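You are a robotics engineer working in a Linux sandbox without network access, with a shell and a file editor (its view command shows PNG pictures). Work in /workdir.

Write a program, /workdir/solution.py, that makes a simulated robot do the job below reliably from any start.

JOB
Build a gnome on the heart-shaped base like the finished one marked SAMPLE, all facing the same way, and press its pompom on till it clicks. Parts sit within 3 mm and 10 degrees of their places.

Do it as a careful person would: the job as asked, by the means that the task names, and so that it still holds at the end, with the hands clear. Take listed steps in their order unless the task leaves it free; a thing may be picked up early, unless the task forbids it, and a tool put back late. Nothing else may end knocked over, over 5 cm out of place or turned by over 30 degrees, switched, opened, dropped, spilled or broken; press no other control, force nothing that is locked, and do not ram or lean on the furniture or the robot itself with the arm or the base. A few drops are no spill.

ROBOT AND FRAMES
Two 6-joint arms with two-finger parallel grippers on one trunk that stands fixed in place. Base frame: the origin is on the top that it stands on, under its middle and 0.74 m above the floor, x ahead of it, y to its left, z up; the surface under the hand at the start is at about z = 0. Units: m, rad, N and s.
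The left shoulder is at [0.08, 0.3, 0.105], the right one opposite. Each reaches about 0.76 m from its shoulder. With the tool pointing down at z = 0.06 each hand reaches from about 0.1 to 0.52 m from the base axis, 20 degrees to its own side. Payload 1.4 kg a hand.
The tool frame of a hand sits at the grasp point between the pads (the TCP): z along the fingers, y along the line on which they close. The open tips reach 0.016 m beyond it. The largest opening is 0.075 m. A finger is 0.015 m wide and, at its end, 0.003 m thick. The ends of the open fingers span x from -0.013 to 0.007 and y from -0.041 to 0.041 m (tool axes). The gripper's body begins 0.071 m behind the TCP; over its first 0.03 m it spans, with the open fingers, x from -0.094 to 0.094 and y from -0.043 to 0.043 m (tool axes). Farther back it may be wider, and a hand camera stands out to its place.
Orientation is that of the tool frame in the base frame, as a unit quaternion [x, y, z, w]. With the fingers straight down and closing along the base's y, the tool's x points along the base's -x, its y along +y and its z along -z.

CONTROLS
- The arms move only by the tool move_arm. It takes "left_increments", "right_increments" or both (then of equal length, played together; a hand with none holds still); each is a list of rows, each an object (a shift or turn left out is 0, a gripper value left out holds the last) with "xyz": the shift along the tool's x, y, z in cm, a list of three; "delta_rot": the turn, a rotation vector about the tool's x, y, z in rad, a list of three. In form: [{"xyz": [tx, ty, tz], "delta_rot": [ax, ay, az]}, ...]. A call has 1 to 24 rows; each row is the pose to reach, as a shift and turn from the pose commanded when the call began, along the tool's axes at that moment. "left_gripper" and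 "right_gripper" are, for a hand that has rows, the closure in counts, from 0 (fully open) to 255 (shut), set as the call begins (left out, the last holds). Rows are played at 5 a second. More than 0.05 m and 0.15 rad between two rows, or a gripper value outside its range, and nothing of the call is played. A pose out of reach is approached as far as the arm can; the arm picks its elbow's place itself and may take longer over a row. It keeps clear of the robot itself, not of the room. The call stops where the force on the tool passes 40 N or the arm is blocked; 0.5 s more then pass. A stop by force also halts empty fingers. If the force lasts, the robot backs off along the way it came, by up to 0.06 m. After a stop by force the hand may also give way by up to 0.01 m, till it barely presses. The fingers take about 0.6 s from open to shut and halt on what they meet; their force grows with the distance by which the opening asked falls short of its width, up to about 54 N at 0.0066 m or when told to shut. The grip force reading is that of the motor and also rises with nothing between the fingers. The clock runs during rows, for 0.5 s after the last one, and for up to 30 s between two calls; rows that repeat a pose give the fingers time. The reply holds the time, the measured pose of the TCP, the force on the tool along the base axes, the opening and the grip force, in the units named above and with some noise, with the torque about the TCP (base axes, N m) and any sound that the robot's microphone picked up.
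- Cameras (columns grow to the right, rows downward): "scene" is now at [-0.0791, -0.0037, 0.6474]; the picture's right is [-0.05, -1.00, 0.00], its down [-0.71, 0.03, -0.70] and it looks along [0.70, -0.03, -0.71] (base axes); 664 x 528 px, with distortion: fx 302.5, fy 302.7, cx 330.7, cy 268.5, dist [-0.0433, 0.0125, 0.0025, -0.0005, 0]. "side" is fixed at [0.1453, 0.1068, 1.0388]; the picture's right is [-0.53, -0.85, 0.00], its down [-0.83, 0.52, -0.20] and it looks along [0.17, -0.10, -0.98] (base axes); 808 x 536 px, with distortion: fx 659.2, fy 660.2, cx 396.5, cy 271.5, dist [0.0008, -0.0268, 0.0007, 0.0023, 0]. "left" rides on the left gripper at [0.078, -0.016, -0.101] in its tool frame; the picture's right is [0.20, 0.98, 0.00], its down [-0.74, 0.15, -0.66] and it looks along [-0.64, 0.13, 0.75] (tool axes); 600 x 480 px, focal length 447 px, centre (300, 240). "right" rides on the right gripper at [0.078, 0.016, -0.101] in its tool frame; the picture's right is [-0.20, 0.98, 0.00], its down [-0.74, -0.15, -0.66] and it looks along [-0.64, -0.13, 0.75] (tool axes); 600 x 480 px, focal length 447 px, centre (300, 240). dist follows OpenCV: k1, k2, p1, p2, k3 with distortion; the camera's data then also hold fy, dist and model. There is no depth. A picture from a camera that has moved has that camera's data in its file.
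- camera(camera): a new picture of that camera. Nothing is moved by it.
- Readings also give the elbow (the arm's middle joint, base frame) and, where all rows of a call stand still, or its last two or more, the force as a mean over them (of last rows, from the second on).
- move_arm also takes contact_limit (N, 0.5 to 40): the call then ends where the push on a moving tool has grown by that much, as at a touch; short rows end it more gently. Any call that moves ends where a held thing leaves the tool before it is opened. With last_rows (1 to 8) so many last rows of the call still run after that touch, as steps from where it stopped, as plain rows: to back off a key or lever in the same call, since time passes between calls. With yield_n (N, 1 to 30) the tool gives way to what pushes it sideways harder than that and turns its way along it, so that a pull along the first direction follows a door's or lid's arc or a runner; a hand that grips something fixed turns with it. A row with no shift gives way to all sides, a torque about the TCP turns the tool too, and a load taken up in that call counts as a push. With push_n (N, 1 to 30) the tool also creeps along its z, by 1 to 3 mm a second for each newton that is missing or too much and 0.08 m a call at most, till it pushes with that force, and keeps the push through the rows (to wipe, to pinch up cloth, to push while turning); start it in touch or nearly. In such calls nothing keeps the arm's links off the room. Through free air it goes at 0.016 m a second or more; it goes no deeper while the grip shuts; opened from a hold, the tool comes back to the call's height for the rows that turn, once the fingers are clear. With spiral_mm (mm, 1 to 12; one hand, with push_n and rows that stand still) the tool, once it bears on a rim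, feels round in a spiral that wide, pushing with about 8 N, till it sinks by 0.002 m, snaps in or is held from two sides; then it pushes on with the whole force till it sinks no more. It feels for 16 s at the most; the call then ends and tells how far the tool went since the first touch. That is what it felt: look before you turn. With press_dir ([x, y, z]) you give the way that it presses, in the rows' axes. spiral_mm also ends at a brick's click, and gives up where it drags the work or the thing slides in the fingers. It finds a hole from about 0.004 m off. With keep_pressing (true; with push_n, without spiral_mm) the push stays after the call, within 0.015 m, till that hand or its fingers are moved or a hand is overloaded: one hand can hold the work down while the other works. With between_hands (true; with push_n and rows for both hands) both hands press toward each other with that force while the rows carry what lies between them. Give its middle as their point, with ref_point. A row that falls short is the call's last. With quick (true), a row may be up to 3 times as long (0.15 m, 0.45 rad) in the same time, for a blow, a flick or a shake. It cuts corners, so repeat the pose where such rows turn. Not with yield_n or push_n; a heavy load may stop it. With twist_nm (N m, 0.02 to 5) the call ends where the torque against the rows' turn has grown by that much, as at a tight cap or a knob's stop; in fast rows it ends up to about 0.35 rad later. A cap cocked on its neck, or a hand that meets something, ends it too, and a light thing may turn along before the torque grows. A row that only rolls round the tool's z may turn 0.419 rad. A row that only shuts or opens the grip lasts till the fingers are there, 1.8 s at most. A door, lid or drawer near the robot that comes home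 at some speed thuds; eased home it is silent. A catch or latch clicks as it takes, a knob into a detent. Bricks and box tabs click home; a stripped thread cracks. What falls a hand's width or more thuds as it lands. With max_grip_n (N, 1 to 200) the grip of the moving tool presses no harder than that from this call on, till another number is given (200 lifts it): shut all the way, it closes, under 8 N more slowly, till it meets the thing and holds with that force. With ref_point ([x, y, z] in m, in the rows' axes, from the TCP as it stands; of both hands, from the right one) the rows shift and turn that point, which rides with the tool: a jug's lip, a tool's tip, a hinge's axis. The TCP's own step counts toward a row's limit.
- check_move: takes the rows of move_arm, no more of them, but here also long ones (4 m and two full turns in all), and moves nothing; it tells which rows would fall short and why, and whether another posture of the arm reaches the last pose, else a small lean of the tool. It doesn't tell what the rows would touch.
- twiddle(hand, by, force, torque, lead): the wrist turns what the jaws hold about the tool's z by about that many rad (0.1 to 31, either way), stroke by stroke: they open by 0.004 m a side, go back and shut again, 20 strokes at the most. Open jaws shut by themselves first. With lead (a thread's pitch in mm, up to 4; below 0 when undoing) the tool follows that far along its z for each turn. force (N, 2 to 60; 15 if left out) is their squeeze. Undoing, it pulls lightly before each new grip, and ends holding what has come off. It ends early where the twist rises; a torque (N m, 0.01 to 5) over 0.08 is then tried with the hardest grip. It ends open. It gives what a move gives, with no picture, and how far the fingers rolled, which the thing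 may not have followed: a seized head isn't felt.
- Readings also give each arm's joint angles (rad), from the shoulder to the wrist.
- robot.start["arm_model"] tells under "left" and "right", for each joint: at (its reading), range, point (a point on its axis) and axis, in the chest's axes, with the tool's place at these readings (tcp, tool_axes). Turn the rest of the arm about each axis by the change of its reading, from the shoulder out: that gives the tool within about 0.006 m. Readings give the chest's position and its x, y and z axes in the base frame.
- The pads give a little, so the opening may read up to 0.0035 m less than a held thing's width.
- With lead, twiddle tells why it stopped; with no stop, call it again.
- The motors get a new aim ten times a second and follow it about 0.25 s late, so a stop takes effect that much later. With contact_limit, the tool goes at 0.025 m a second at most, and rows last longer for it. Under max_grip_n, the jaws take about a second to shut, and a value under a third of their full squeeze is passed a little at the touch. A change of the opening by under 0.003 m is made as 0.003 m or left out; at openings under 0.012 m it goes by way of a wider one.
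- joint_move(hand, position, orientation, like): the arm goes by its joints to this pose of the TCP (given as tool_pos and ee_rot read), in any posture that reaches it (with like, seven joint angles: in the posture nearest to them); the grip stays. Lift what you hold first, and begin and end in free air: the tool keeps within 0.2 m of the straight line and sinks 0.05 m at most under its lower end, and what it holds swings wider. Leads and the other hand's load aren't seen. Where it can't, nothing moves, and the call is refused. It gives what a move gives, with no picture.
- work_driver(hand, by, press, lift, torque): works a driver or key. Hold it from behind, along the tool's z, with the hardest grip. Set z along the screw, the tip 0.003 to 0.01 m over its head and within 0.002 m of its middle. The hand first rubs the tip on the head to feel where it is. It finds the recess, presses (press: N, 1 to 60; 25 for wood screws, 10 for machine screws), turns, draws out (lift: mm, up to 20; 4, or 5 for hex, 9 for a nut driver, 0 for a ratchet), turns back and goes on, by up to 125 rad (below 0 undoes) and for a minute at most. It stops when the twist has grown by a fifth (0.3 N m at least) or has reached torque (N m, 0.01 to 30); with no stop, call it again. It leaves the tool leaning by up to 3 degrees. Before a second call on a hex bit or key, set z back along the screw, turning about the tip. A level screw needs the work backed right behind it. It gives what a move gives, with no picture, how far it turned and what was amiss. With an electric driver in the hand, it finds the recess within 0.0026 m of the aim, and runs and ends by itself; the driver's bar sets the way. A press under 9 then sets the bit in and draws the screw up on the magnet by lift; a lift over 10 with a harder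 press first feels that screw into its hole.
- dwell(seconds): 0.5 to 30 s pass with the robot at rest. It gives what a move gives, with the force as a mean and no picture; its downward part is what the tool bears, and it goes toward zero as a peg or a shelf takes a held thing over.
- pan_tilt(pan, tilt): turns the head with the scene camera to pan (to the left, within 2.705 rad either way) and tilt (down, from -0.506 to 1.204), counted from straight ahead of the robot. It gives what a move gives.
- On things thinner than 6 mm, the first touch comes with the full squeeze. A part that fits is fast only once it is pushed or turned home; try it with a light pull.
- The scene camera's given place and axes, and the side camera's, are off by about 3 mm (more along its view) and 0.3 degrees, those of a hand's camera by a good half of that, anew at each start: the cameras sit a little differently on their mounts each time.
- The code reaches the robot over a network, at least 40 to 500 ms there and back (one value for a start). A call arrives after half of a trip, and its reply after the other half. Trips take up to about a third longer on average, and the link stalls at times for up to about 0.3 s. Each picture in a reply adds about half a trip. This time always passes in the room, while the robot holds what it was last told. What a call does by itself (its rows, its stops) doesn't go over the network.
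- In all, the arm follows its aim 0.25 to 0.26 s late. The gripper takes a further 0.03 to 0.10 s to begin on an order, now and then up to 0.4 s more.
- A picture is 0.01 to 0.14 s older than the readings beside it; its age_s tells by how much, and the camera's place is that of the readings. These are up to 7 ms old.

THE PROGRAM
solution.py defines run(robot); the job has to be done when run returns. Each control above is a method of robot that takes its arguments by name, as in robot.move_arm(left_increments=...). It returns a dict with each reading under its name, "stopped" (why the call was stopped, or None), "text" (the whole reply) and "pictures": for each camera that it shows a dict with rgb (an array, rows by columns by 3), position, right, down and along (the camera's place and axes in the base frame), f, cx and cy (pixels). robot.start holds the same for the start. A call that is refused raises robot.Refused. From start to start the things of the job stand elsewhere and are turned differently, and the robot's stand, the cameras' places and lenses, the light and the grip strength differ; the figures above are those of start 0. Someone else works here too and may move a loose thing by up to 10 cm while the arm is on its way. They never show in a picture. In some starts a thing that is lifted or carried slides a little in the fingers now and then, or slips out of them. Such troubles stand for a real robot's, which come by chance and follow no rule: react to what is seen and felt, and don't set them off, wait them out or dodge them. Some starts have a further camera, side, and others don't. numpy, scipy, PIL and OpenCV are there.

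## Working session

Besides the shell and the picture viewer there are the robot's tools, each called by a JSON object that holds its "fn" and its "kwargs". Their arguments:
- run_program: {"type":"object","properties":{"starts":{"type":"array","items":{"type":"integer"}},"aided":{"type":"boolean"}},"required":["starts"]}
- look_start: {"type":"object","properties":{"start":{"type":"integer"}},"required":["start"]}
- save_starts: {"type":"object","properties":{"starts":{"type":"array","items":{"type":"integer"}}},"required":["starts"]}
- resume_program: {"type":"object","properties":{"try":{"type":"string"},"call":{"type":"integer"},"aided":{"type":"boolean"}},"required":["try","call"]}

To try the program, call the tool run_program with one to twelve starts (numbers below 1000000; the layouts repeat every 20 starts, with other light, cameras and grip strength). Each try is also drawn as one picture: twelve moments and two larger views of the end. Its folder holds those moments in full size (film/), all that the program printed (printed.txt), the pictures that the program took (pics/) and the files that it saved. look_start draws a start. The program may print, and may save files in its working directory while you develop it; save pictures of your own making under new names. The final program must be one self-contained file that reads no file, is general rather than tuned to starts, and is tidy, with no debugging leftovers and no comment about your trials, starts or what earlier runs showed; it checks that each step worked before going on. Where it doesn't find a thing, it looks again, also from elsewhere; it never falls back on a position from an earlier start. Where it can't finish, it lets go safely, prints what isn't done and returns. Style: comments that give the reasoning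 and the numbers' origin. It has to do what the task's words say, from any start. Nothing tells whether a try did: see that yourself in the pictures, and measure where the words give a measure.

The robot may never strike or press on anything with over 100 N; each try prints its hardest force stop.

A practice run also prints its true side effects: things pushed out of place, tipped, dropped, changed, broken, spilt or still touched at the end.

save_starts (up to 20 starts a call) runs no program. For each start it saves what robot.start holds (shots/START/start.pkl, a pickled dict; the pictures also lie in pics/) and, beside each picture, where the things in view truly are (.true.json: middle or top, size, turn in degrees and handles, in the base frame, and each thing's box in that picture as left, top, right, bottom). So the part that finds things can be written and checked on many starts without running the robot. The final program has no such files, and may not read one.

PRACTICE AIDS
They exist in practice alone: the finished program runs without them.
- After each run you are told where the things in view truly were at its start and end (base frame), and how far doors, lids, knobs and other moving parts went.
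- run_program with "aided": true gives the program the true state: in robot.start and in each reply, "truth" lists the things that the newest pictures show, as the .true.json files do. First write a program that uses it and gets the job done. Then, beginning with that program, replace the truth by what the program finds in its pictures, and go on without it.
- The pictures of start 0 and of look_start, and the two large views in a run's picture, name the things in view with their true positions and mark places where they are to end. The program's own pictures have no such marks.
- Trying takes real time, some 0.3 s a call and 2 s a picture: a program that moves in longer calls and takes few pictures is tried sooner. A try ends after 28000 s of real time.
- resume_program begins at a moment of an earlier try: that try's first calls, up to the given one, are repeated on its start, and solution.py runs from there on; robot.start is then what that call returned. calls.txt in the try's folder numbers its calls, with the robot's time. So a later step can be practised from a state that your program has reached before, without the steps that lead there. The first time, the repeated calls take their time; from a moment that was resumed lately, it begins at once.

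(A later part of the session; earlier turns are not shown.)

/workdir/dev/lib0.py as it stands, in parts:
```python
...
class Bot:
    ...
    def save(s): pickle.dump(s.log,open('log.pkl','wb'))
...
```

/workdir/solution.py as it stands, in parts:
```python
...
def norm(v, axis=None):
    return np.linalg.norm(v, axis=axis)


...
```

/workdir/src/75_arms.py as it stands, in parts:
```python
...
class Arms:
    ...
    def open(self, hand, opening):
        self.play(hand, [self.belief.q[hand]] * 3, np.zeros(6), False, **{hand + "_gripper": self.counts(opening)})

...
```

View /tmp/s201.png

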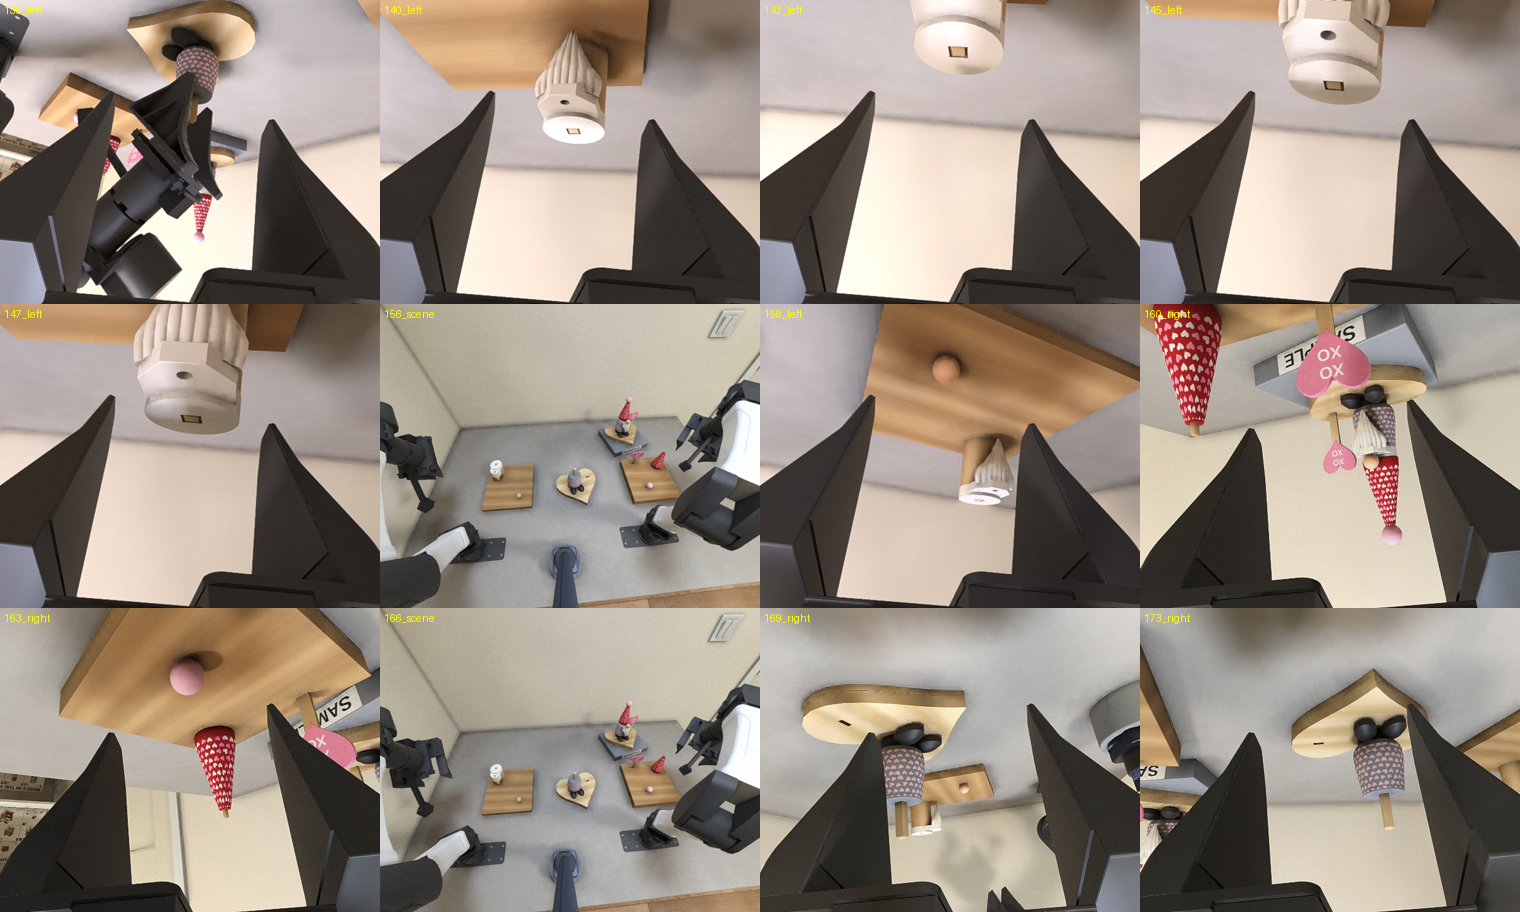

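View /tmp/s209.png

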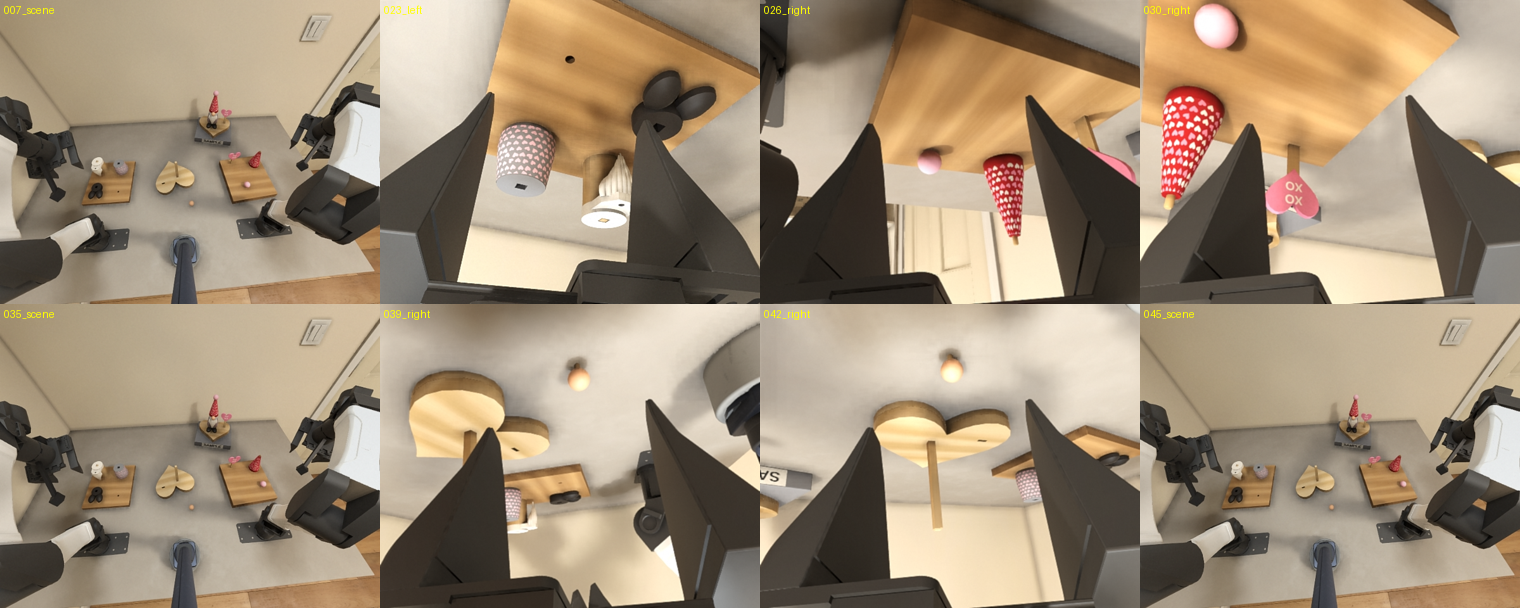

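{"fn": "run_program", "kwargs": {"starts": [210,211,212,213,214,215,216,217,218,219], "aided": false}}

```text
start 210: the program ran to its end; ended at 603 s after 328 calls; force stops 0; side effects: none; picture: runs/057_start210/film.png
truly, at the start (base frame, m): gnome base middle [0.25, -0.113, 0.064], turned -67.0 degrees; gnome shoe block middle [0.255, 0.315, 0.023], turned -96.0 degrees; gnome body middle [0.342, 0.215, 0.043], turned -96.0 degrees; gnome beard middle [0.352, 0.304, 0.052], turned -96.0 degrees; gnome nose middle [0.238, 0.226, 0.02], turned -96.0 degrees; gnome hat middle [0.354, -0.448, 0.075], turned -88.0 degrees; heart stake middle [0.371, -0.348, 0.054], turned -88.0 degrees; pink pompom middle [0.252, -0.376, 0.04], turned -88.0 degrees; beard board middle [0.297, 0.265, 0.041], turned -96.0 degrees; sample gnome middle [0.507, -0.238, 0.121], turned -91.0 degrees; hat board middle [0.298, -0.395, 0.014], turned -88.0 degrees
truly, at the end (base frame, m): gnome base middle [0.255, -0.11, 0.064], turned -91.0 degrees; gnome shoe block middle [0.261, -0.095, 0.028], turned -90.0 degrees; gnome body middle [0.274, -0.096, 0.064], turned -91.0 degrees; gnome beard middle [0.263, -0.096, 0.074], turned -91.0 degrees; gnome nose middle [0.24, -0.096, 0.105], turned -121.0 degrees; gnome hat middle [0.274, -0.096, 0.15], turned -92.0 degrees; heart stake middle [0.285, -0.162, 0.058], turned -90.0 degrees; pink pompom middle [0.274, -0.096, 0.2], turned 0.0 degrees; hat board middle [0.298, -0.395, 0.014], turned -88.0 degrees; beard board middle [0.297, 0.265, 0.041], turned -96.0 degrees; sample gnome middle [0.507, -0.238, 0.121], turned -91.0 degrees
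The gnome is built and its pompom has clicked.

start 211: the program ran to its end; ended at 600 s after 343 calls; force stops 0; side effects: none; picture: runs/057_start211/film.png
truly, at the start (base frame, m): gnome base middle [0.319, -0.017, 0.064], turned -126.0 degrees; gnome shoe block middle [0.297, 0.305, 0.023], turned -90.0 degrees; gnome body middle [0.395, 0.215, 0.043], turned -90.0 degrees; gnome beard middle [0.395, 0.305, 0.052], turned -90.0 degrees; gnome nose middle [0.29, 0.215, 0.02], turned -90.0 degrees; gnome hat middle [0.377, -0.471, 0.075], turned -100.0 degrees; heart stake middle [0.413, -0.376, 0.054], turned -100.0 degrees; pink pompom middle [0.291, -0.379, 0.04], turned -100.0 degrees; beard board middle [0.345, 0.26, 0.041], turned -90.0 degrees; hat board middle [0.332, -0.407, 0.014], turned -100.0 degrees; sample gnome middle [0.57, -0.234, 0.121], turned -99.0 degrees
truly, at the end (base frame, m): gnome base middle [0.32, -0.019, 0.064], turned -99.0 degrees; gnome shoe block middle [0.328, -0.005, 0.028], turned -99.0 degrees; gnome body middle [0.341, -0.008, 0.064], turned -98.0 degrees; gnome beard middle [0.331, -0.007, 0.074], turned -99.0 degrees; gnome nose middle [0.308, -0.003, 0.105], turned -129.0 degrees; gnome hat middle [0.341, -0.008, 0.15], turned -96.0 degrees; heart stake middle [0.342, -0.075, 0.058], turned -99.0 degrees; pink pompom middle [0.341, -0.008, 0.2], turned -37.0 degrees; hat board middle [0.332, -0.407, 0.014], turned -100.0 degrees; beard board middle [0.344, 0.26, 0.041], turned -90.0 degrees; sample gnome middle [0.57, -0.234, 0.121], turned -99.0 degrees
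The gnome is built and its pompom has clicked.

start 212: the program ran to its end; ended at 692 s after 405 calls; force stops 0; side effects: none; picture: runs/057_start212/film.png
truly, at the start (base frame, m): gnome base middle [0.341, -0.064, 0.064], turned 152.0 degrees; gnome shoe block middle [0.297, 0.305, 0.023], turned -90.0 degrees; gnome body middle [0.395, 0.215, 0.043], turned -90.0 degrees; gnome beard middle [0.395, 0.305, 0.052], turned -90.0 degrees; gnome nose middle [0.175, 0.1, 0.013], turned 146.0 degrees; gnome hat middle [0.383, -0.371, 0.075], turned -101.0 degrees; heart stake middle [0.421, -0.276, 0.054], turned -101.0 degrees; pink pompom middle [0.299, -0.278, 0.04], turned -101.0 degrees; beard board middle [0.345, 0.26, 0.041], turned -90.0 degrees; hat board middle [0.34, -0.306, 0.014], turned -101.0 degrees; sample gnome middle [0.604, -0.189, 0.121], turned -94.0 degrees
truly, at the end (base frame, m): gnome base middle [0.347, -0.065, 0.064], turned -94.0 degrees; gnome shoe block middle [0.354, -0.052, 0.028], turned -93.0 degrees; gnome body middle [0.366, -0.052, 0.064], turned -95.0 degrees; gnome beard middle [0.356, -0.051, 0.074], turned -94.0 degrees; gnome nose middle [0.333, -0.049, 0.105], turned -149.0 degrees; gnome hat middle [0.366, -0.052, 0.15], turned -94.0 degrees; heart stake middle [0.371, -0.119, 0.058], turned -94.0 degrees; pink pompom middle [0.366, -0.052, 0.2], turned -64.0 degrees; hat board middle [0.34, -0.306, 0.014], turned -101.0 degrees; beard board middle [0.345, 0.26, 0.041], turned -90.0 degrees
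The gnome is built and its pompom has clicked.

start 213: the program ran to its end; ended at 787 s after 397 calls; force stops 0; side effects: none; picture: runs/057_start213/film.png
truly, at the start (base frame, m): gnome base middle [0.316, 0.003, 0.064], turned 49.0 degrees; gnome shoe block middle [0.297, 0.355, 0.023], turned -90.0 degrees; gnome body middle [0.395, 0.265, 0.043], turned -90.0 degrees; gnome beard middle [0.395, 0.355, 0.052], turned -90.0 degrees; gnome nose middle [0.196, 0.176, 0.013], turned 39.0 degrees; gnome hat middle [0.382, -0.32, 0.075], turned -81.0 degrees; heart stake middle [0.387, -0.219, 0.054], turned -81.0 degrees; pink pompom middle [0.272, -0.261, 0.04], turned -81.0 degrees; beard board middle [0.345, 0.31, 0.041], turned -90.0 degrees; hat board middle [0.32, -0.274, 0.014], turned -81.0 degrees; sample gnome middle [0.564, -0.187, 0.121], turned -84.0 degrees
truly, at the end (base frame, m): gnome base middle [0.321, 0.008, 0.064], turned -84.0 degrees; gnome shoe block middle [0.325, 0.022, 0.028], turned -84.0 degrees; gnome body middle [0.337, 0.024, 0.064], turned -85.0 degrees; gnome beard middle [0.328, 0.023, 0.074], turned -85.0 degrees; gnome nose middle [0.305, 0.021, 0.105], turned 39.0 degrees; gnome hat middle [0.338, 0.024, 0.15], turned -84.0 degrees; heart stake middle [0.353, -0.041, 0.058], turned -84.0 degrees; pink pompom middle [0.338, 0.024, 0.2], turned -54.0 degrees; beard board middle [0.345, 0.31, 0.041], turned -90.0 degrees; hat board middle [0.32, -0.274, 0.014], turned -81.0 degrees; sample gnome middle [0.564, -0.187, 0.121], turned -84.0 degrees
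The gnome is built and its pompom has clicked.

start 214: the program ran to its end; ended at 647 s after 374 calls; force stops 0; side effects: none; picture: runs/057_start214/film.png
truly, at the start (base frame, m): gnome base middle [0.336, 0.029, 0.064], turned 177.0 degrees; gnome shoe block middle [0.301, 0.367, 0.023], turned -101.0 degrees; gnome body middle [0.38, 0.261, 0.043], turned -101.0 degrees; gnome beard middle [0.397, 0.349, 0.052], turned -101.0 degrees; gnome nose middle [0.204, 0.07, 0.013], turned 17.0 degrees; gnome hat middle [0.374, -0.291, 0.075], turned -71.0 degrees; heart stake middle [0.359, -0.19, 0.054], turned -71.0 degrees; pink pompom middle [0.255, -0.253, 0.04], turned -71.0 degrees; beard board middle [0.34, 0.314, 0.041], turned -101.0 degrees; hat board middle [0.304, -0.257, 0.014], turned -71.0 degrees; sample gnome middle [0.586, -0.139, 0.121], turned -117.0 degrees
truly, at the end (base frame, m): gnome base middle [0.337, 0.028, 0.064], turned -117.0 degrees; gnome shoe block middle [0.349, 0.039, 0.028], turned -117.0 degrees; gnome body middle [0.36, 0.032, 0.064], turned -118.0 degrees; gnome beard middle [0.351, 0.037, 0.074], turned -118.0 degrees; gnome nose middle [0.33, 0.048, 0.105], turned 31.0 degrees; gnome hat middle [0.36, 0.033, 0.15], turned -117.0 degrees; heart stake middle [0.34, -0.032, 0.058], turned -117.0 degrees; pink pompom middle [0.36, 0.033, 0.2], turned -42.0 degrees; beard board middle [0.339, 0.314, 0.041], turned -101.0 degrees; hat board middle [0.304, -0.257, 0.014], turned -71.0 degrees
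The gnome is built and its pompom has clicked.

start 215: the program ran to its end; ended at 659 s after 353 calls; force stops 0; side effects: none; picture: runs/057_start215/film.png
truly, at the start (base frame, m): gnome base middle [0.26, -0.064, 0.064], turned -46.0 degrees; gnome shoe block middle [0.25, 0.267, 0.023], turned -98.0 degrees; gnome body middle [0.335, 0.165, 0.043], turned -98.0 degrees; gnome beard middle [0.347, 0.254, 0.052], turned -98.0 degrees; gnome nose middle [0.231, 0.179, 0.02], turned -98.0 degrees; gnome hat middle [0.32, -0.427, 0.075], turned -102.0 degrees; heart stake middle [0.36, -0.333, 0.054], turned -102.0 degrees; pink pompom middle [0.238, -0.333, 0.04], turned -102.0 degrees; beard board middle [0.291, 0.217, 0.041], turned -98.0 degrees; hat board middle [0.278, -0.362, 0.014], turned -102.0 degrees; sample gnome middle [0.562, -0.296, 0.121], turned -95.0 degrees
truly, at the end (base frame, m): gnome base middle [0.263, -0.063, 0.064], turned -94.0 degrees; gnome shoe block middle [0.27, -0.049, 0.028], turned -95.0 degrees; gnome body middle [0.282, -0.051, 0.064], turned -94.0 degrees; gnome beard middle [0.272, -0.05, 0.074], turned -95.0 degrees; gnome nose middle [0.248, -0.048, 0.105], turned -138.0 degrees; gnome hat middle [0.282, -0.051, 0.15], turned -95.0 degrees; heart stake middle [0.292, -0.118, 0.058], turned -94.0 degrees; pink pompom middle [0.282, -0.051, 0.2], turned -19.0 degrees; hat board middle [0.278, -0.362, 0.014], turned -102.0 degrees; beard board middle [0.291, 0.217, 0.041], turned -98.0 degrees; sample gnome middle [0.562, -0.296, 0.121], turned -95.0 degrees
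The gnome is built and its pompom has clicked.

start 216: the program ran to its end; ended at 1005 s after 485 calls; force stops 0; side effects: none; picture: runs/057_start216/film.png
truly, at the start (base frame, m): gnome base middle [0.353, -0.159, 0.064], turned 67.0 degrees; gnome shoe block middle [0.296, 0.261, 0.023], turned -102.0 degrees; gnome body middle [0.373, 0.152, 0.043], turned -102.0 degrees; gnome beard middle [0.392, 0.24, 0.052], turned -102.0 degrees; gnome nose middle [0.31, -0.012, 0.013], turned 117.0 degrees; gnome hat middle [0.397, -0.489, 0.075], turned -95.0 degrees; heart stake middle [0.424, -0.391, 0.054], turned -95.0 degrees; pink pompom middle [0.303, -0.406, 0.04], turned -95.0 degrees; beard board middle [0.333, 0.207, 0.041], turned -102.0 degrees; hat board middle [0.347, -0.429, 0.014], turned -95.0 degrees; sample gnome middle [0.621, -0.215, 0.121], turned -84.0 degrees
truly, at the end (base frame, m): gnome base middle [0.411, -0.221, 0.064], turned -84.0 degrees; gnome shoe block middle [0.415, -0.206, 0.028], turned -84.0 degrees; gnome body middle [0.428, -0.205, 0.064], turned -86.0 degrees; gnome beard middle [0.418, -0.206, 0.074], turned -84.0 degrees; gnome nose middle [0.395, -0.208, 0.105], turned 82.0 degrees; gnome hat middle [0.428, -0.205, 0.15], turned -84.0 degrees; heart stake middle [0.444, -0.269, 0.058], turned -84.0 degrees; pink pompom middle [0.428, -0.205, 0.2], turned -55.0 degrees; hat board middle [0.347, -0.429, 0.014], turned -95.0 degrees; beard board middle [0.333, 0.207, 0.041], turned -102.0 degrees
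The gnome is built and its pompom has clicked.

start 217: the program ran to its end; ended at 795 s after 411 calls; force stops 0; side effects: none; picture: runs/057_start217/film.png
truly, at the start (base frame, m): gnome base middle [0.268, -0.095, 0.064], turned -76.0 degrees; gnome shoe block middle [0.247, 0.255, 0.023], turned -90.0 degrees; gnome body middle [0.345, 0.165, 0.043], turned -90.0 degrees; gnome beard middle [0.345, 0.255, 0.052], turned -90.0 degrees; gnome nose middle [0.105, -0.017, 0.013], turned 100.0 degrees; gnome hat middle [0.318, -0.461, 0.075], turned -106.0 degrees; heart stake middle [0.364, -0.371, 0.054], turned -106.0 degrees; pink pompom middle [0.243, -0.362, 0.04], turned -106.0 degrees; beard board middle [0.295, 0.21, 0.041], turned -90.0 degrees; sample gnome middle [0.529, -0.333, 0.121], turned -76.0 degrees; hat board middle [0.28, -0.393, 0.014], turned -106.0 degrees
truly, at the end (base frame, m): gnome base middle [0.265, -0.091, 0.064], turned -76.0 degrees; gnome shoe block middle [0.268, -0.076, 0.028], turned -76.0 degrees; gnome body middle [0.279, -0.073, 0.064], turned -76.0 degrees; gnome beard middle [0.27, -0.075, 0.074], turned -76.0 degrees; gnome nose middle [0.247, -0.081, 0.105], turned -2.0 degrees; gnome hat middle [0.279, -0.073, 0.15], turned -76.0 degrees; heart stake middle [0.304, -0.134, 0.058], turned -76.0 degrees; pink pompom middle [0.279, -0.073, 0.2], turned -16.0 degrees; hat board middle [0.28, -0.393, 0.014], turned -106.0 degrees; beard board middle [0.295, 0.211, 0.041], turned -90.0 degrees; sample gnome middle [0.529, -0.333, 0.121], turned -76.0 degrees
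The gnome is built and its pompom has clicked.

start 218: the program ran to its end; ended at 535 s after 300 calls; force stops 0; side effects: none; picture: runs/057_start218/film.png
truly, at the start (base frame, m): gnome base middle [0.363, -0.055, 0.064], turned -176.0 degrees; gnome shoe block middle [0.297, 0.312, 0.023], turned -92.0 degrees; gnome body middle [0.391, 0.218, 0.043], turned -92.0 degrees; gnome beard middle [0.394, 0.308, 0.052], turned -92.0 degrees; gnome nose middle [0.379, 0.059, 0.013], turned 10.0 degrees; gnome hat middle [0.361, -0.368, 0.075], turned -93.0 degrees; heart stake middle [0.386, -0.27, 0.054], turned -93.0 degrees; pink pompom middle [0.265, -0.288, 0.04], turned -93.0 degrees; beard board middle [0.343, 0.265, 0.041], turned -92.0 degrees; hat board middle [0.309, -0.31, 0.014], turned -93.0 degrees; sample gnome middle [0.594, -0.277, 0.121], turned -63.0 degrees
truly, at the end (base frame, m): gnome base middle [0.362, -0.054, 0.064], turned -63.0 degrees; gnome shoe block middle [0.361, -0.039, 0.028], turned -63.0 degrees; gnome body middle [0.372, -0.034, 0.064], turned -63.0 degrees; gnome beard middle [0.363, -0.038, 0.074], turned -63.0 degrees; gnome nose middle [0.342, -0.048, 0.105], turned 111.0 degrees; gnome hat middle [0.372, -0.033, 0.15], turned -63.0 degrees; heart stake middle [0.409, -0.088, 0.058], turned -63.0 degrees; pink pompom middle [0.372, -0.033, 0.2], turned -35.0 degrees; hat board middle [0.309, -0.31, 0.014], turned -93.0 degrees; beard board middle [0.342, 0.266, 0.041], turned -92.0 degrees; sample gnome middle [0.594, -0.277, 0.121], turned -63.0 degrees
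The gnome is built and its pompom has clicked.

start 219: the program ran to its end; ended at 655 s after 378 calls; force stops 0; side effects: none; picture: runs/057_start219/film.png
truly, at the start (base frame, m): gnome base middle [0.312, -0.039, 0.064], turned 37.0 degrees; gnome shoe block middle [0.247, 0.355, 0.023], turned -90.0 degrees; gnome body middle [0.345, 0.265, 0.043], turned -90.0 degrees; gnome beard middle [0.345, 0.355, 0.052], turned -90.0 degrees; gnome nose middle [0.231, 0.115, 0.013], turned 17.0 degrees; gnome hat middle [0.303, -0.429, 0.075], turned -122.0 degrees; heart stake middle [0.372, -0.354, 0.054], turned -122.0 degrees; pink pompom middle [0.257, -0.312, 0.04], turned -122.0 degrees; beard board middle [0.295, 0.31, 0.041], turned -90.0 degrees; hat board middle [0.285, -0.353, 0.014], turned -122.0 degrees; sample gnome middle [0.528, -0.224, 0.121], turned -89.0 degrees
truly, at the end (base frame, m): gnome base middle [0.31, -0.038, 0.064], turned -90.0 degrees; gnome shoe block middle [0.315, -0.024, 0.028], turned -91.0 degrees; gnome body middle [0.328, -0.024, 0.064], turned -89.0 degrees; gnome beard middle [0.318, -0.024, 0.074], turned -92.0 degrees; gnome nose middle [0.294, -0.022, 0.105], turned 1.0 degrees; gnome hat middle [0.328, -0.024, 0.15], turned -90.0 degrees; heart stake middle [0.336, -0.09, 0.058], turned -90.0 degrees; pink pompom middle [0.328, -0.024, 0.2], turned -46.0 degrees; beard board middle [0.293, 0.31, 0.041], turned -90.0 degrees; hat board middle [0.285, -0.353, 0.014], turned -122.0 degrees; sample gnome middle [0.528, -0.224, 0.121], turned -89.0 degrees
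The gnome is built and its pompom has clicked.
```

View /workdir/runs/057_start216/film.png

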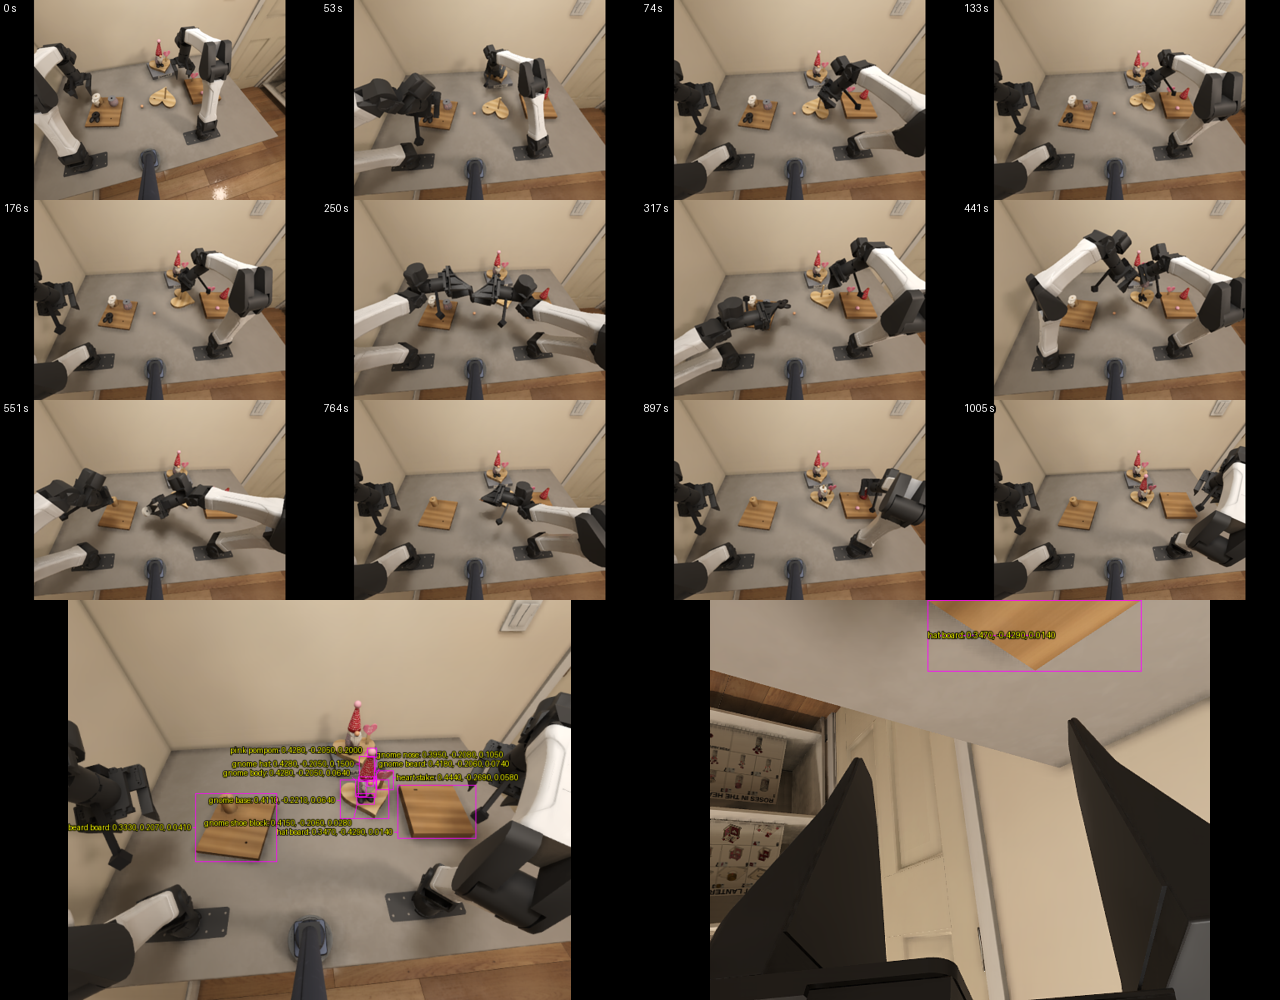

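```bash
cd /workdir && for s in 210 211 212 213 214 215 216 217 218 219; do echo -n "$s: "; ls runs/057_start$s/pics | grep scene.png | tr '\n' ' '; echo; done; ls runs/057_start216/pics | grep png | head -60 | tr '\n' ' '; ls runs/057_start216/film
```

```text
210: 000_scene.png 007_scene.png 
211: 000_scene.png 007_scene.png 027_scene.png 
212: 000_scene.png 007_scene.png 026_scene.png 204_scene.png 205_scene.png 
213: 000_scene.png 007_scene.png 026_scene.png 214_scene.png 215_scene.png 
214: 000_scene.png 007_scene.png 027_scene.png 076_scene.png 089_scene.png 
215: 000_scene.png 007_scene.png 138_scene.png 139_scene.png 
216: 000_scene.png 007_scene.png 027_scene.png 042_scene.png 
217: 000_scene.png 007_scene.png 027_scene.png 182_scene.png 193_scene.png 
218: 000_scene.png 007_scene.png 026_scene.png 
219: 000_scene.png 007_scene.png 027_scene.png 
000_left.png 000_right.png 000_scene.png 000_side.png 007_scene.png 010_left.png 013_right.png 016_right.png 018_left.png 022_left.png 027_scene.png 031_right.png 034_right.png 037_right.png 042_scene.png 046_right.png 048_right.png 050_right.png 053_right.png 066_right.png 070_right.png 074_right.png 076_right.png 078_right.png 080_right.png 086_right.png 091_right.png 095_left.png 097_left.png 100_left.png 102_left.png 106_left.png 112_left.png 114_right.png 116_right.png 118_right.png 120_right.png 126_right.png 133_right.png 134_left.png 136_left.png 138_left.png 141_left.png 147_left.png 156_left.png 157_right.png 159_right.png 161_right.png 163_right.png 170_right.png 178_right.png 179_left.png 181_right.png 182_left.png 184_right.png 185_left.png 187_right.png 188_left.png 195_right.png 196_left.png 00_0s.png
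01_53s.png
02_74s.png
03_133s.png
04_176s.png
05_250s.png
06_317s.png
07_441s.png
08_551s.png
09_764s.png
10_897s.png
11_1005s.png
```

```bash
cd /workdir && python3 - <<'E'
from PIL import Image, ImageDraw
def sheet(run, names, out, w=420):
    ims=[]
    for n in names:
        im=Image.open(f'runs/{run}/pics/{n}.png').convert('RGB')
        im=im.resize((w,int(w*0.8)))
        ImageDraw.Draw(im).text((4,4),n,fill=(255,255,0))
        ims.append(im)
    cols=4
    rows=(len(ims)+cols-1)//cols
    S=Image.new('RGB',(cols*w,rows*int(w*0.8)))
    for i,im in enumerate(ims): S.paste(im,((i%cols)*w,(i//cols)*int(w*0.8)))
    S.save(out)
sheet('057_start216',['007_scene','027_scene','031_right','034_right','037_right','042_scene','046_right','048_right'],'/tmp/s216.png',380)
sheet('057_start214',['027_scene','076_scene','089_scene'],'/tmp/s214.png',380)
E
ls runs/057_start214/pics | grep png | sed -n 18,40p | tr '\n' ' '; echo; ls runs/057_start217/pics | grep png | awk -F_ '$1>150 && $1<205' | tr '\n' ' '
```

```text
049_left.png 053_left.png 056_left.png 058_left.png 060_left.png 063_left.png 068_left.png 076_scene.png 078_left.png 081_left.png 083_right.png 086_right.png 089_scene.png 092_left.png 095_left.png 102_right.png 104_right.png 106_right.png 108_right.png 114_right.png 120_right.png 121_left.png 123_left.png 
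156_right.png 157_left.png 160_right.png 161_left.png 166_left.png 168_left.png 170_left.png 172_left.png 182_scene.png 185_right.png 189_right.png 191_right.png 193_scene.png 196_left.png 198_left.png 202_left.png 
```

View /tmp/s216.png

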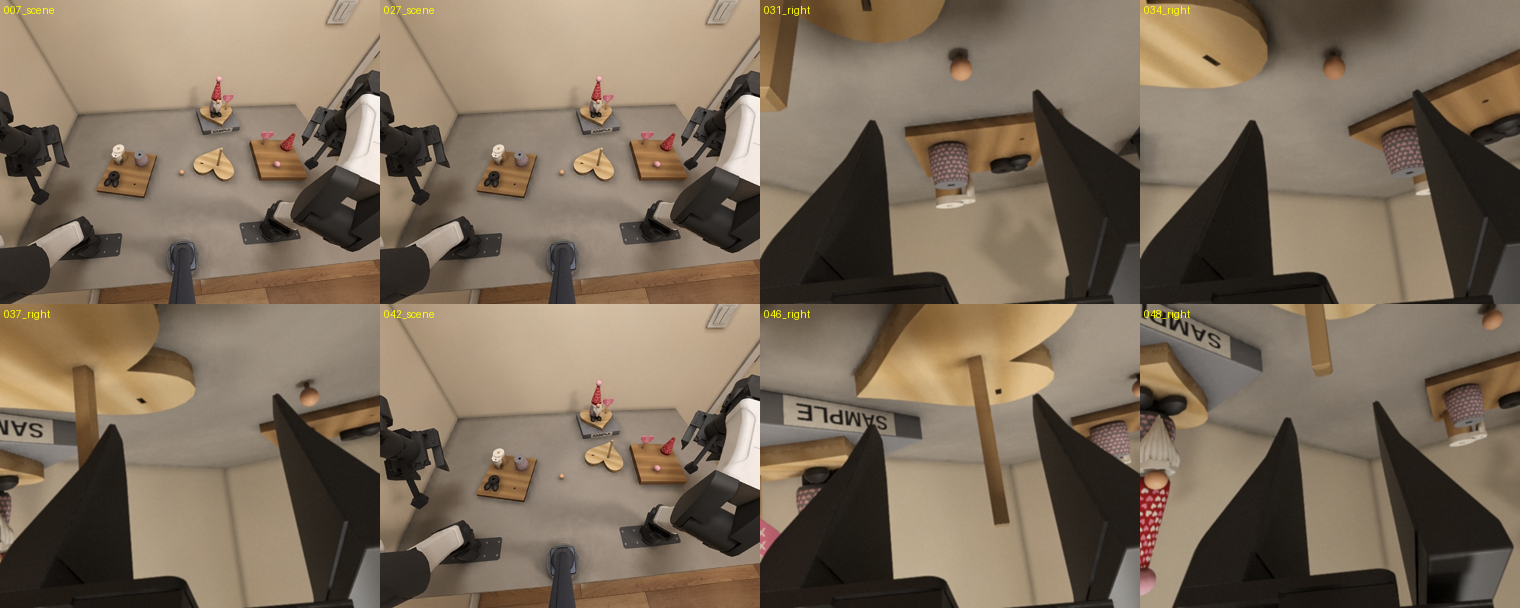

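```bash
cd /workdir && python3 - <<'E'
from PIL import Image, ImageDraw
def sheet(items, out, w=380):
    ims=[]
    for run,n in items:
        im=Image.open(f'runs/{run}/pics/{n}.png').convert('RGB')
        im=im.resize((w,int(w*0.8)))
        ImageDraw.Draw(im).text((4,4),run[-3:]+' '+n,fill=(255,255,0))
        ims.append(im)
    cols=4
    rows=(len(ims)+cols-1)//cols
    S=Image.new('RGB',(cols*w,rows*int(w*0.8)))
    for i,im in enumerate(ims): S.paste(im,((i%cols)*w,(i//cols)*int(w*0.8)))
    S.save(out)
a='057_start214'; b='057_start217'
sheet([(a,n) for n in ['027_scene','056_left','063_left','068_left','076_scene','078_left','081_left','089_scene']]+[(b,n) for n in ['027_scene','166_left','170_left','172_left','182_scene','193_scene','196_left','198_left']],'/tmp/s2.png')
E
sed -n 60,80p runs/057_start214/calls.txt | tr '\n' ';'; echo; sed -n 160,185p runs/057_start217/calls.txt | tr '\n' ';'; cat runs/057_start21*/printed.txt | sort | uniq -c; md5sum solution.py runs/057_start210/solution.py
```

```text
60 150.4 s move_arm;61 150.5 s camera;62 156.3 s move_arm;63 156.4 s camera;64 161.8 s move_arm;65 161.9 s camera;66 164.9 s move_arm;67 165.0 s camera;68 169.4 s move_arm;69 172.5 s move_arm;70 172.6 s camera;71 180.5 s move_arm;72 181.5 s move_arm;73 181.6 s camera;74 187.9 s move_arm;75 188.0 s camera;76 222.1 s move_arm;77 225.9 s move_arm;78 233.3 s move_arm;79 236.2 s move_arm;80 236.2 s camera;
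160 324.6 s move_arm;161 324.7 s camera;162 327.6 s move_arm;163 327.7 s camera;164 332.1 s move_arm;165 332.2 s camera;166 340.5 s move_arm;167 341.9 s move_arm;168 342.1 s camera;169 348.5 s move_arm;170 348.6 s camera;171 384.1 s move_arm;172 385.7 s move_arm;173 385.9 s camera;174 420.3 s move_arm;175 420.5 s camera;176 425.4 s move_arm;177 425.5 s camera;178 453.4 s move_arm;179 453.5 s camera;180 455.4 s move_arm;181 455.6 s camera;182 457.3 s move_arm;183 457.5 s camera;184 459.0 s move_arm;185 459.2 s camera;     10 The gnome is built and its pompom has clicked.
b432aaf6effc5ab908d923864ceabd60  solution.py
b432aaf6effc5ab908d923864ceabd60  runs/057_start210/solution.py
```

View /tmp/s2.png

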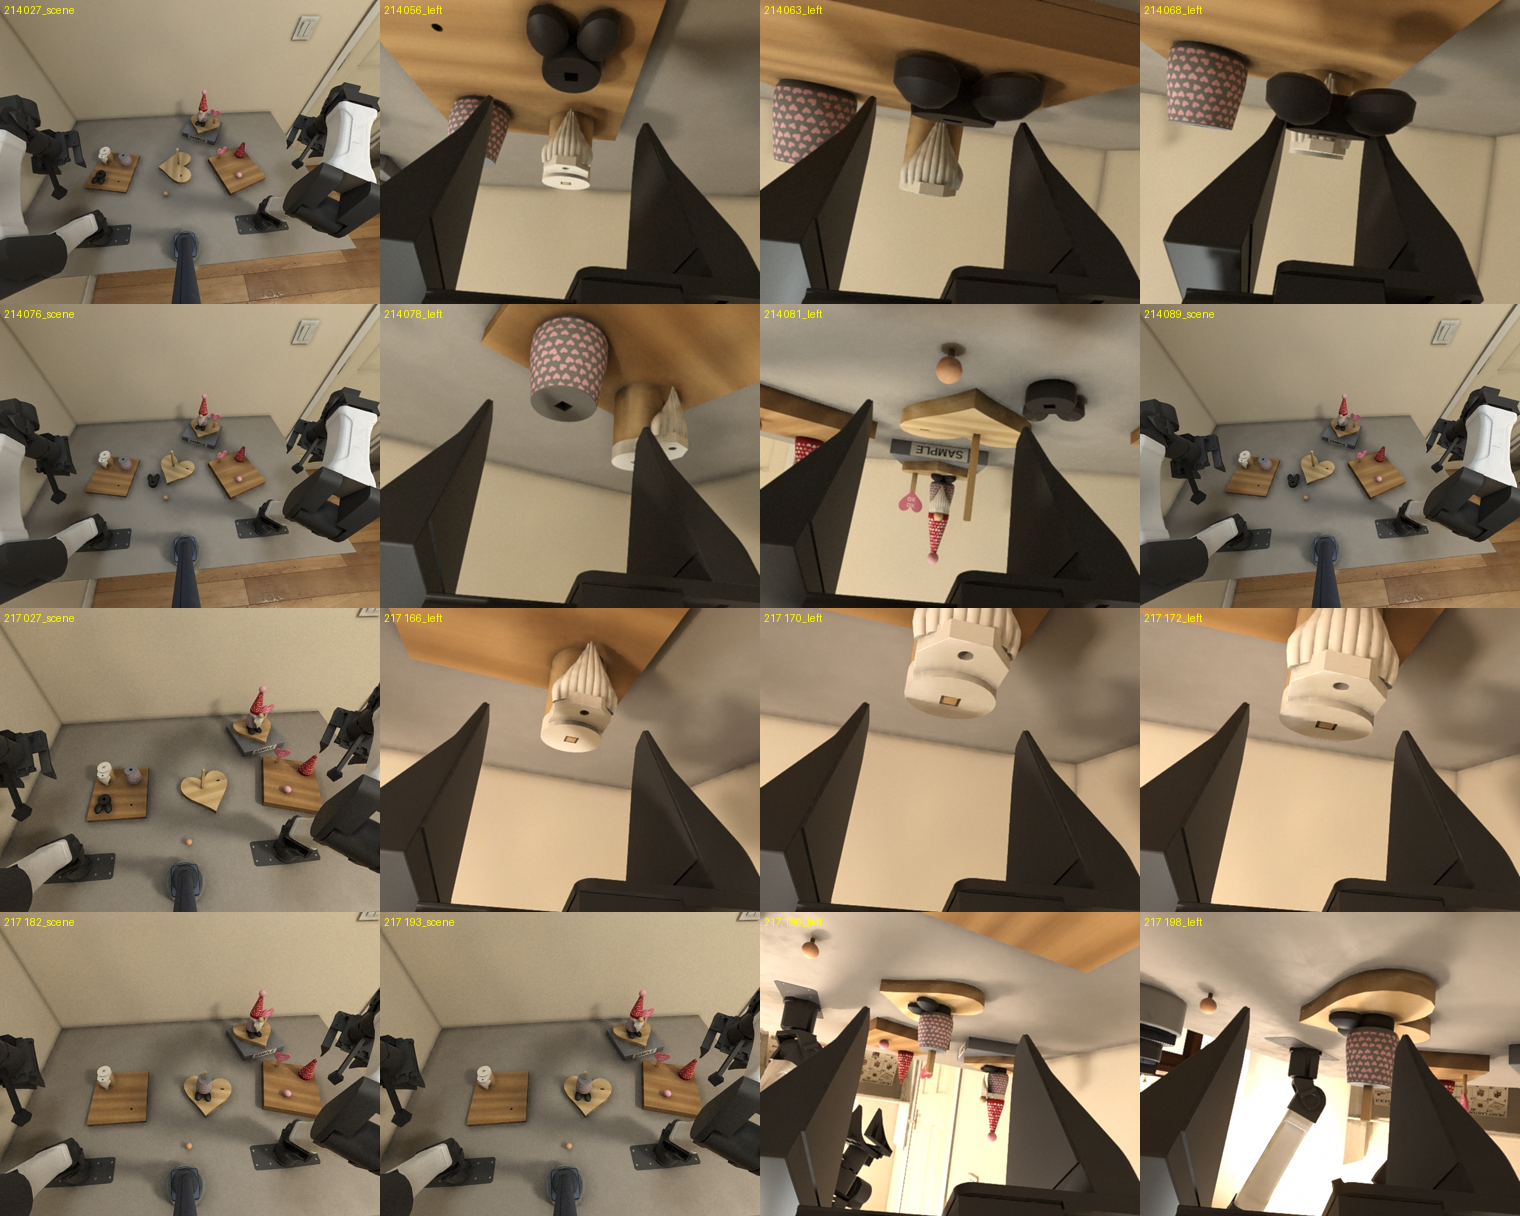

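```bash
cd /workdir && python3 - <<'E'
from PIL import Image, ImageDraw
import glob, os, numpy as np
def sheet(items, out, w=380):
    ims=[]
    for p in items:
        im=Image.open(p).convert('RGB').resize((w,int(w*0.8)))
        ImageDraw.Draw(im).text((4,4),p.split('/')[1][-3:]+' '+os.path.basename(p),fill=(255,255,0))
        ims.append(im)
    cols=4
    rows=(len(ims)+cols-1)//cols
    S=Image.new('RGB',(cols*w,rows*int(w*0.8)))
    for i,im in enumerate(ims): S.paste(im,((i%cols)*w,(i//cols)*int(w*0.8)))
    S.save(out)
items=[]
for s,n in ((212,204),(213,214),(215,138)):
    f=sorted(glob.glob(f'runs/057_start{s}/pics/*.png'))
    i=[k for k,p in enumerate(f) if os.path.basename(p).startswith(f'{n}_')][0]
    items+= [f[i-2],f[i-1],f[i+1],f[i+2]]
sheet(items,'/tmp/s3.png')
# end poses of run 057 as reported: base xy, base yaw, shoes, body, beard, nose, hat, stake, pompom
E={210:((.255,-.11),-91,[(.261,-.095),(.274,-.096),(.263,-.096),(.24,-.096),(.274,-.096),(.285,-.162),(.274,-.096)]),
211:((.32,-.019),-99,[(.328,-.005),(.341,-.008),(.331,-.007),(.308,-.003),(.341,-.008),(.342,-.075),(.341,-.008)]),
212:((.347,-.065),-94,[(.354,-.052),(.366,-.052),(.356,-.051),(.333,-.049),(.366,-.052),(.371,-.119),(.366,-.052)]),
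213:((.321,.008),-84,[(.325,.022),(.337,.024),(.328,.023),(.305,.021),(.338,.024),(.353,-.041),(.338,.024)]),
214:((.337,.028),-117,[(.349,.039),(.36,.032),(.351,.037),(.33,.048),(.36,.033),(.34,-.032),(.36,.033)]),
215:((.263,-.063),-94,[(.27,-.049),(.282,-.051),(.272,-.05),(.248,-.048),(.282,-.051),(.292,-.118),(.282,-.051)]),
216:((.411,-.221),-84,[(.415,-.206),(.428,-.205),(.418,-.206),(.395,-.208),(.428,-.205),(.444,-.269),(.428,-.205)]),
217:((.265,-.091),-76,[(.268,-.076),(.279,-.073),(.27,-.075),(.247,-.081),(.279,-.073),(.304,-.134),(.279,-.073)]),
218:((.362,-.054),-63,[(.361,-.039),(.372,-.034),(.363,-.038),(.342,-.048),(.372,-.033),(.409,-.088),(.372,-.033)]),
219:((.31,-.038),-90,[(.315,-.024),(.328,-.024),(.318,-.024),(.294,-.022),(.328,-.024),(.336,-.09),(.328,-.024)])}
A=[]
for s,(b,y,P) in E.items():
    a=np.radians(y);R=np.array([[np.cos(a),np.sin(a)],[-np.sin(a),np.cos(a)]])
    A.append([(R@(np.array(p)-b))*1e3 for p in P])
A=np.array(A);m=np.median(A,0)
for n,mm,d in zip('shoes body beard nose hat stake pompom'.split(),m,np.linalg.norm(A-m,axis=2).max(0)): print(n,mm.round(1),'max off',d.round(1),'mm')
E
grep -n '"scene"' solution.py
```

```text
shoes [-14.2   5.7] max off 1.0 mm
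body [-14.1  18.1] max off 0.9 mm
beard [-14.2   8.3] max off 0.9 mm
nose [-14.5 -15.1] max off 1.7 mm
hat [-14.1  18.3] max off 0.9 mm
stake [51.9 27.8] max off 5.1 mm
pompom [-14.1  18.3] max off 0.9 mm
2191:            picture = self.picture("scene")
```

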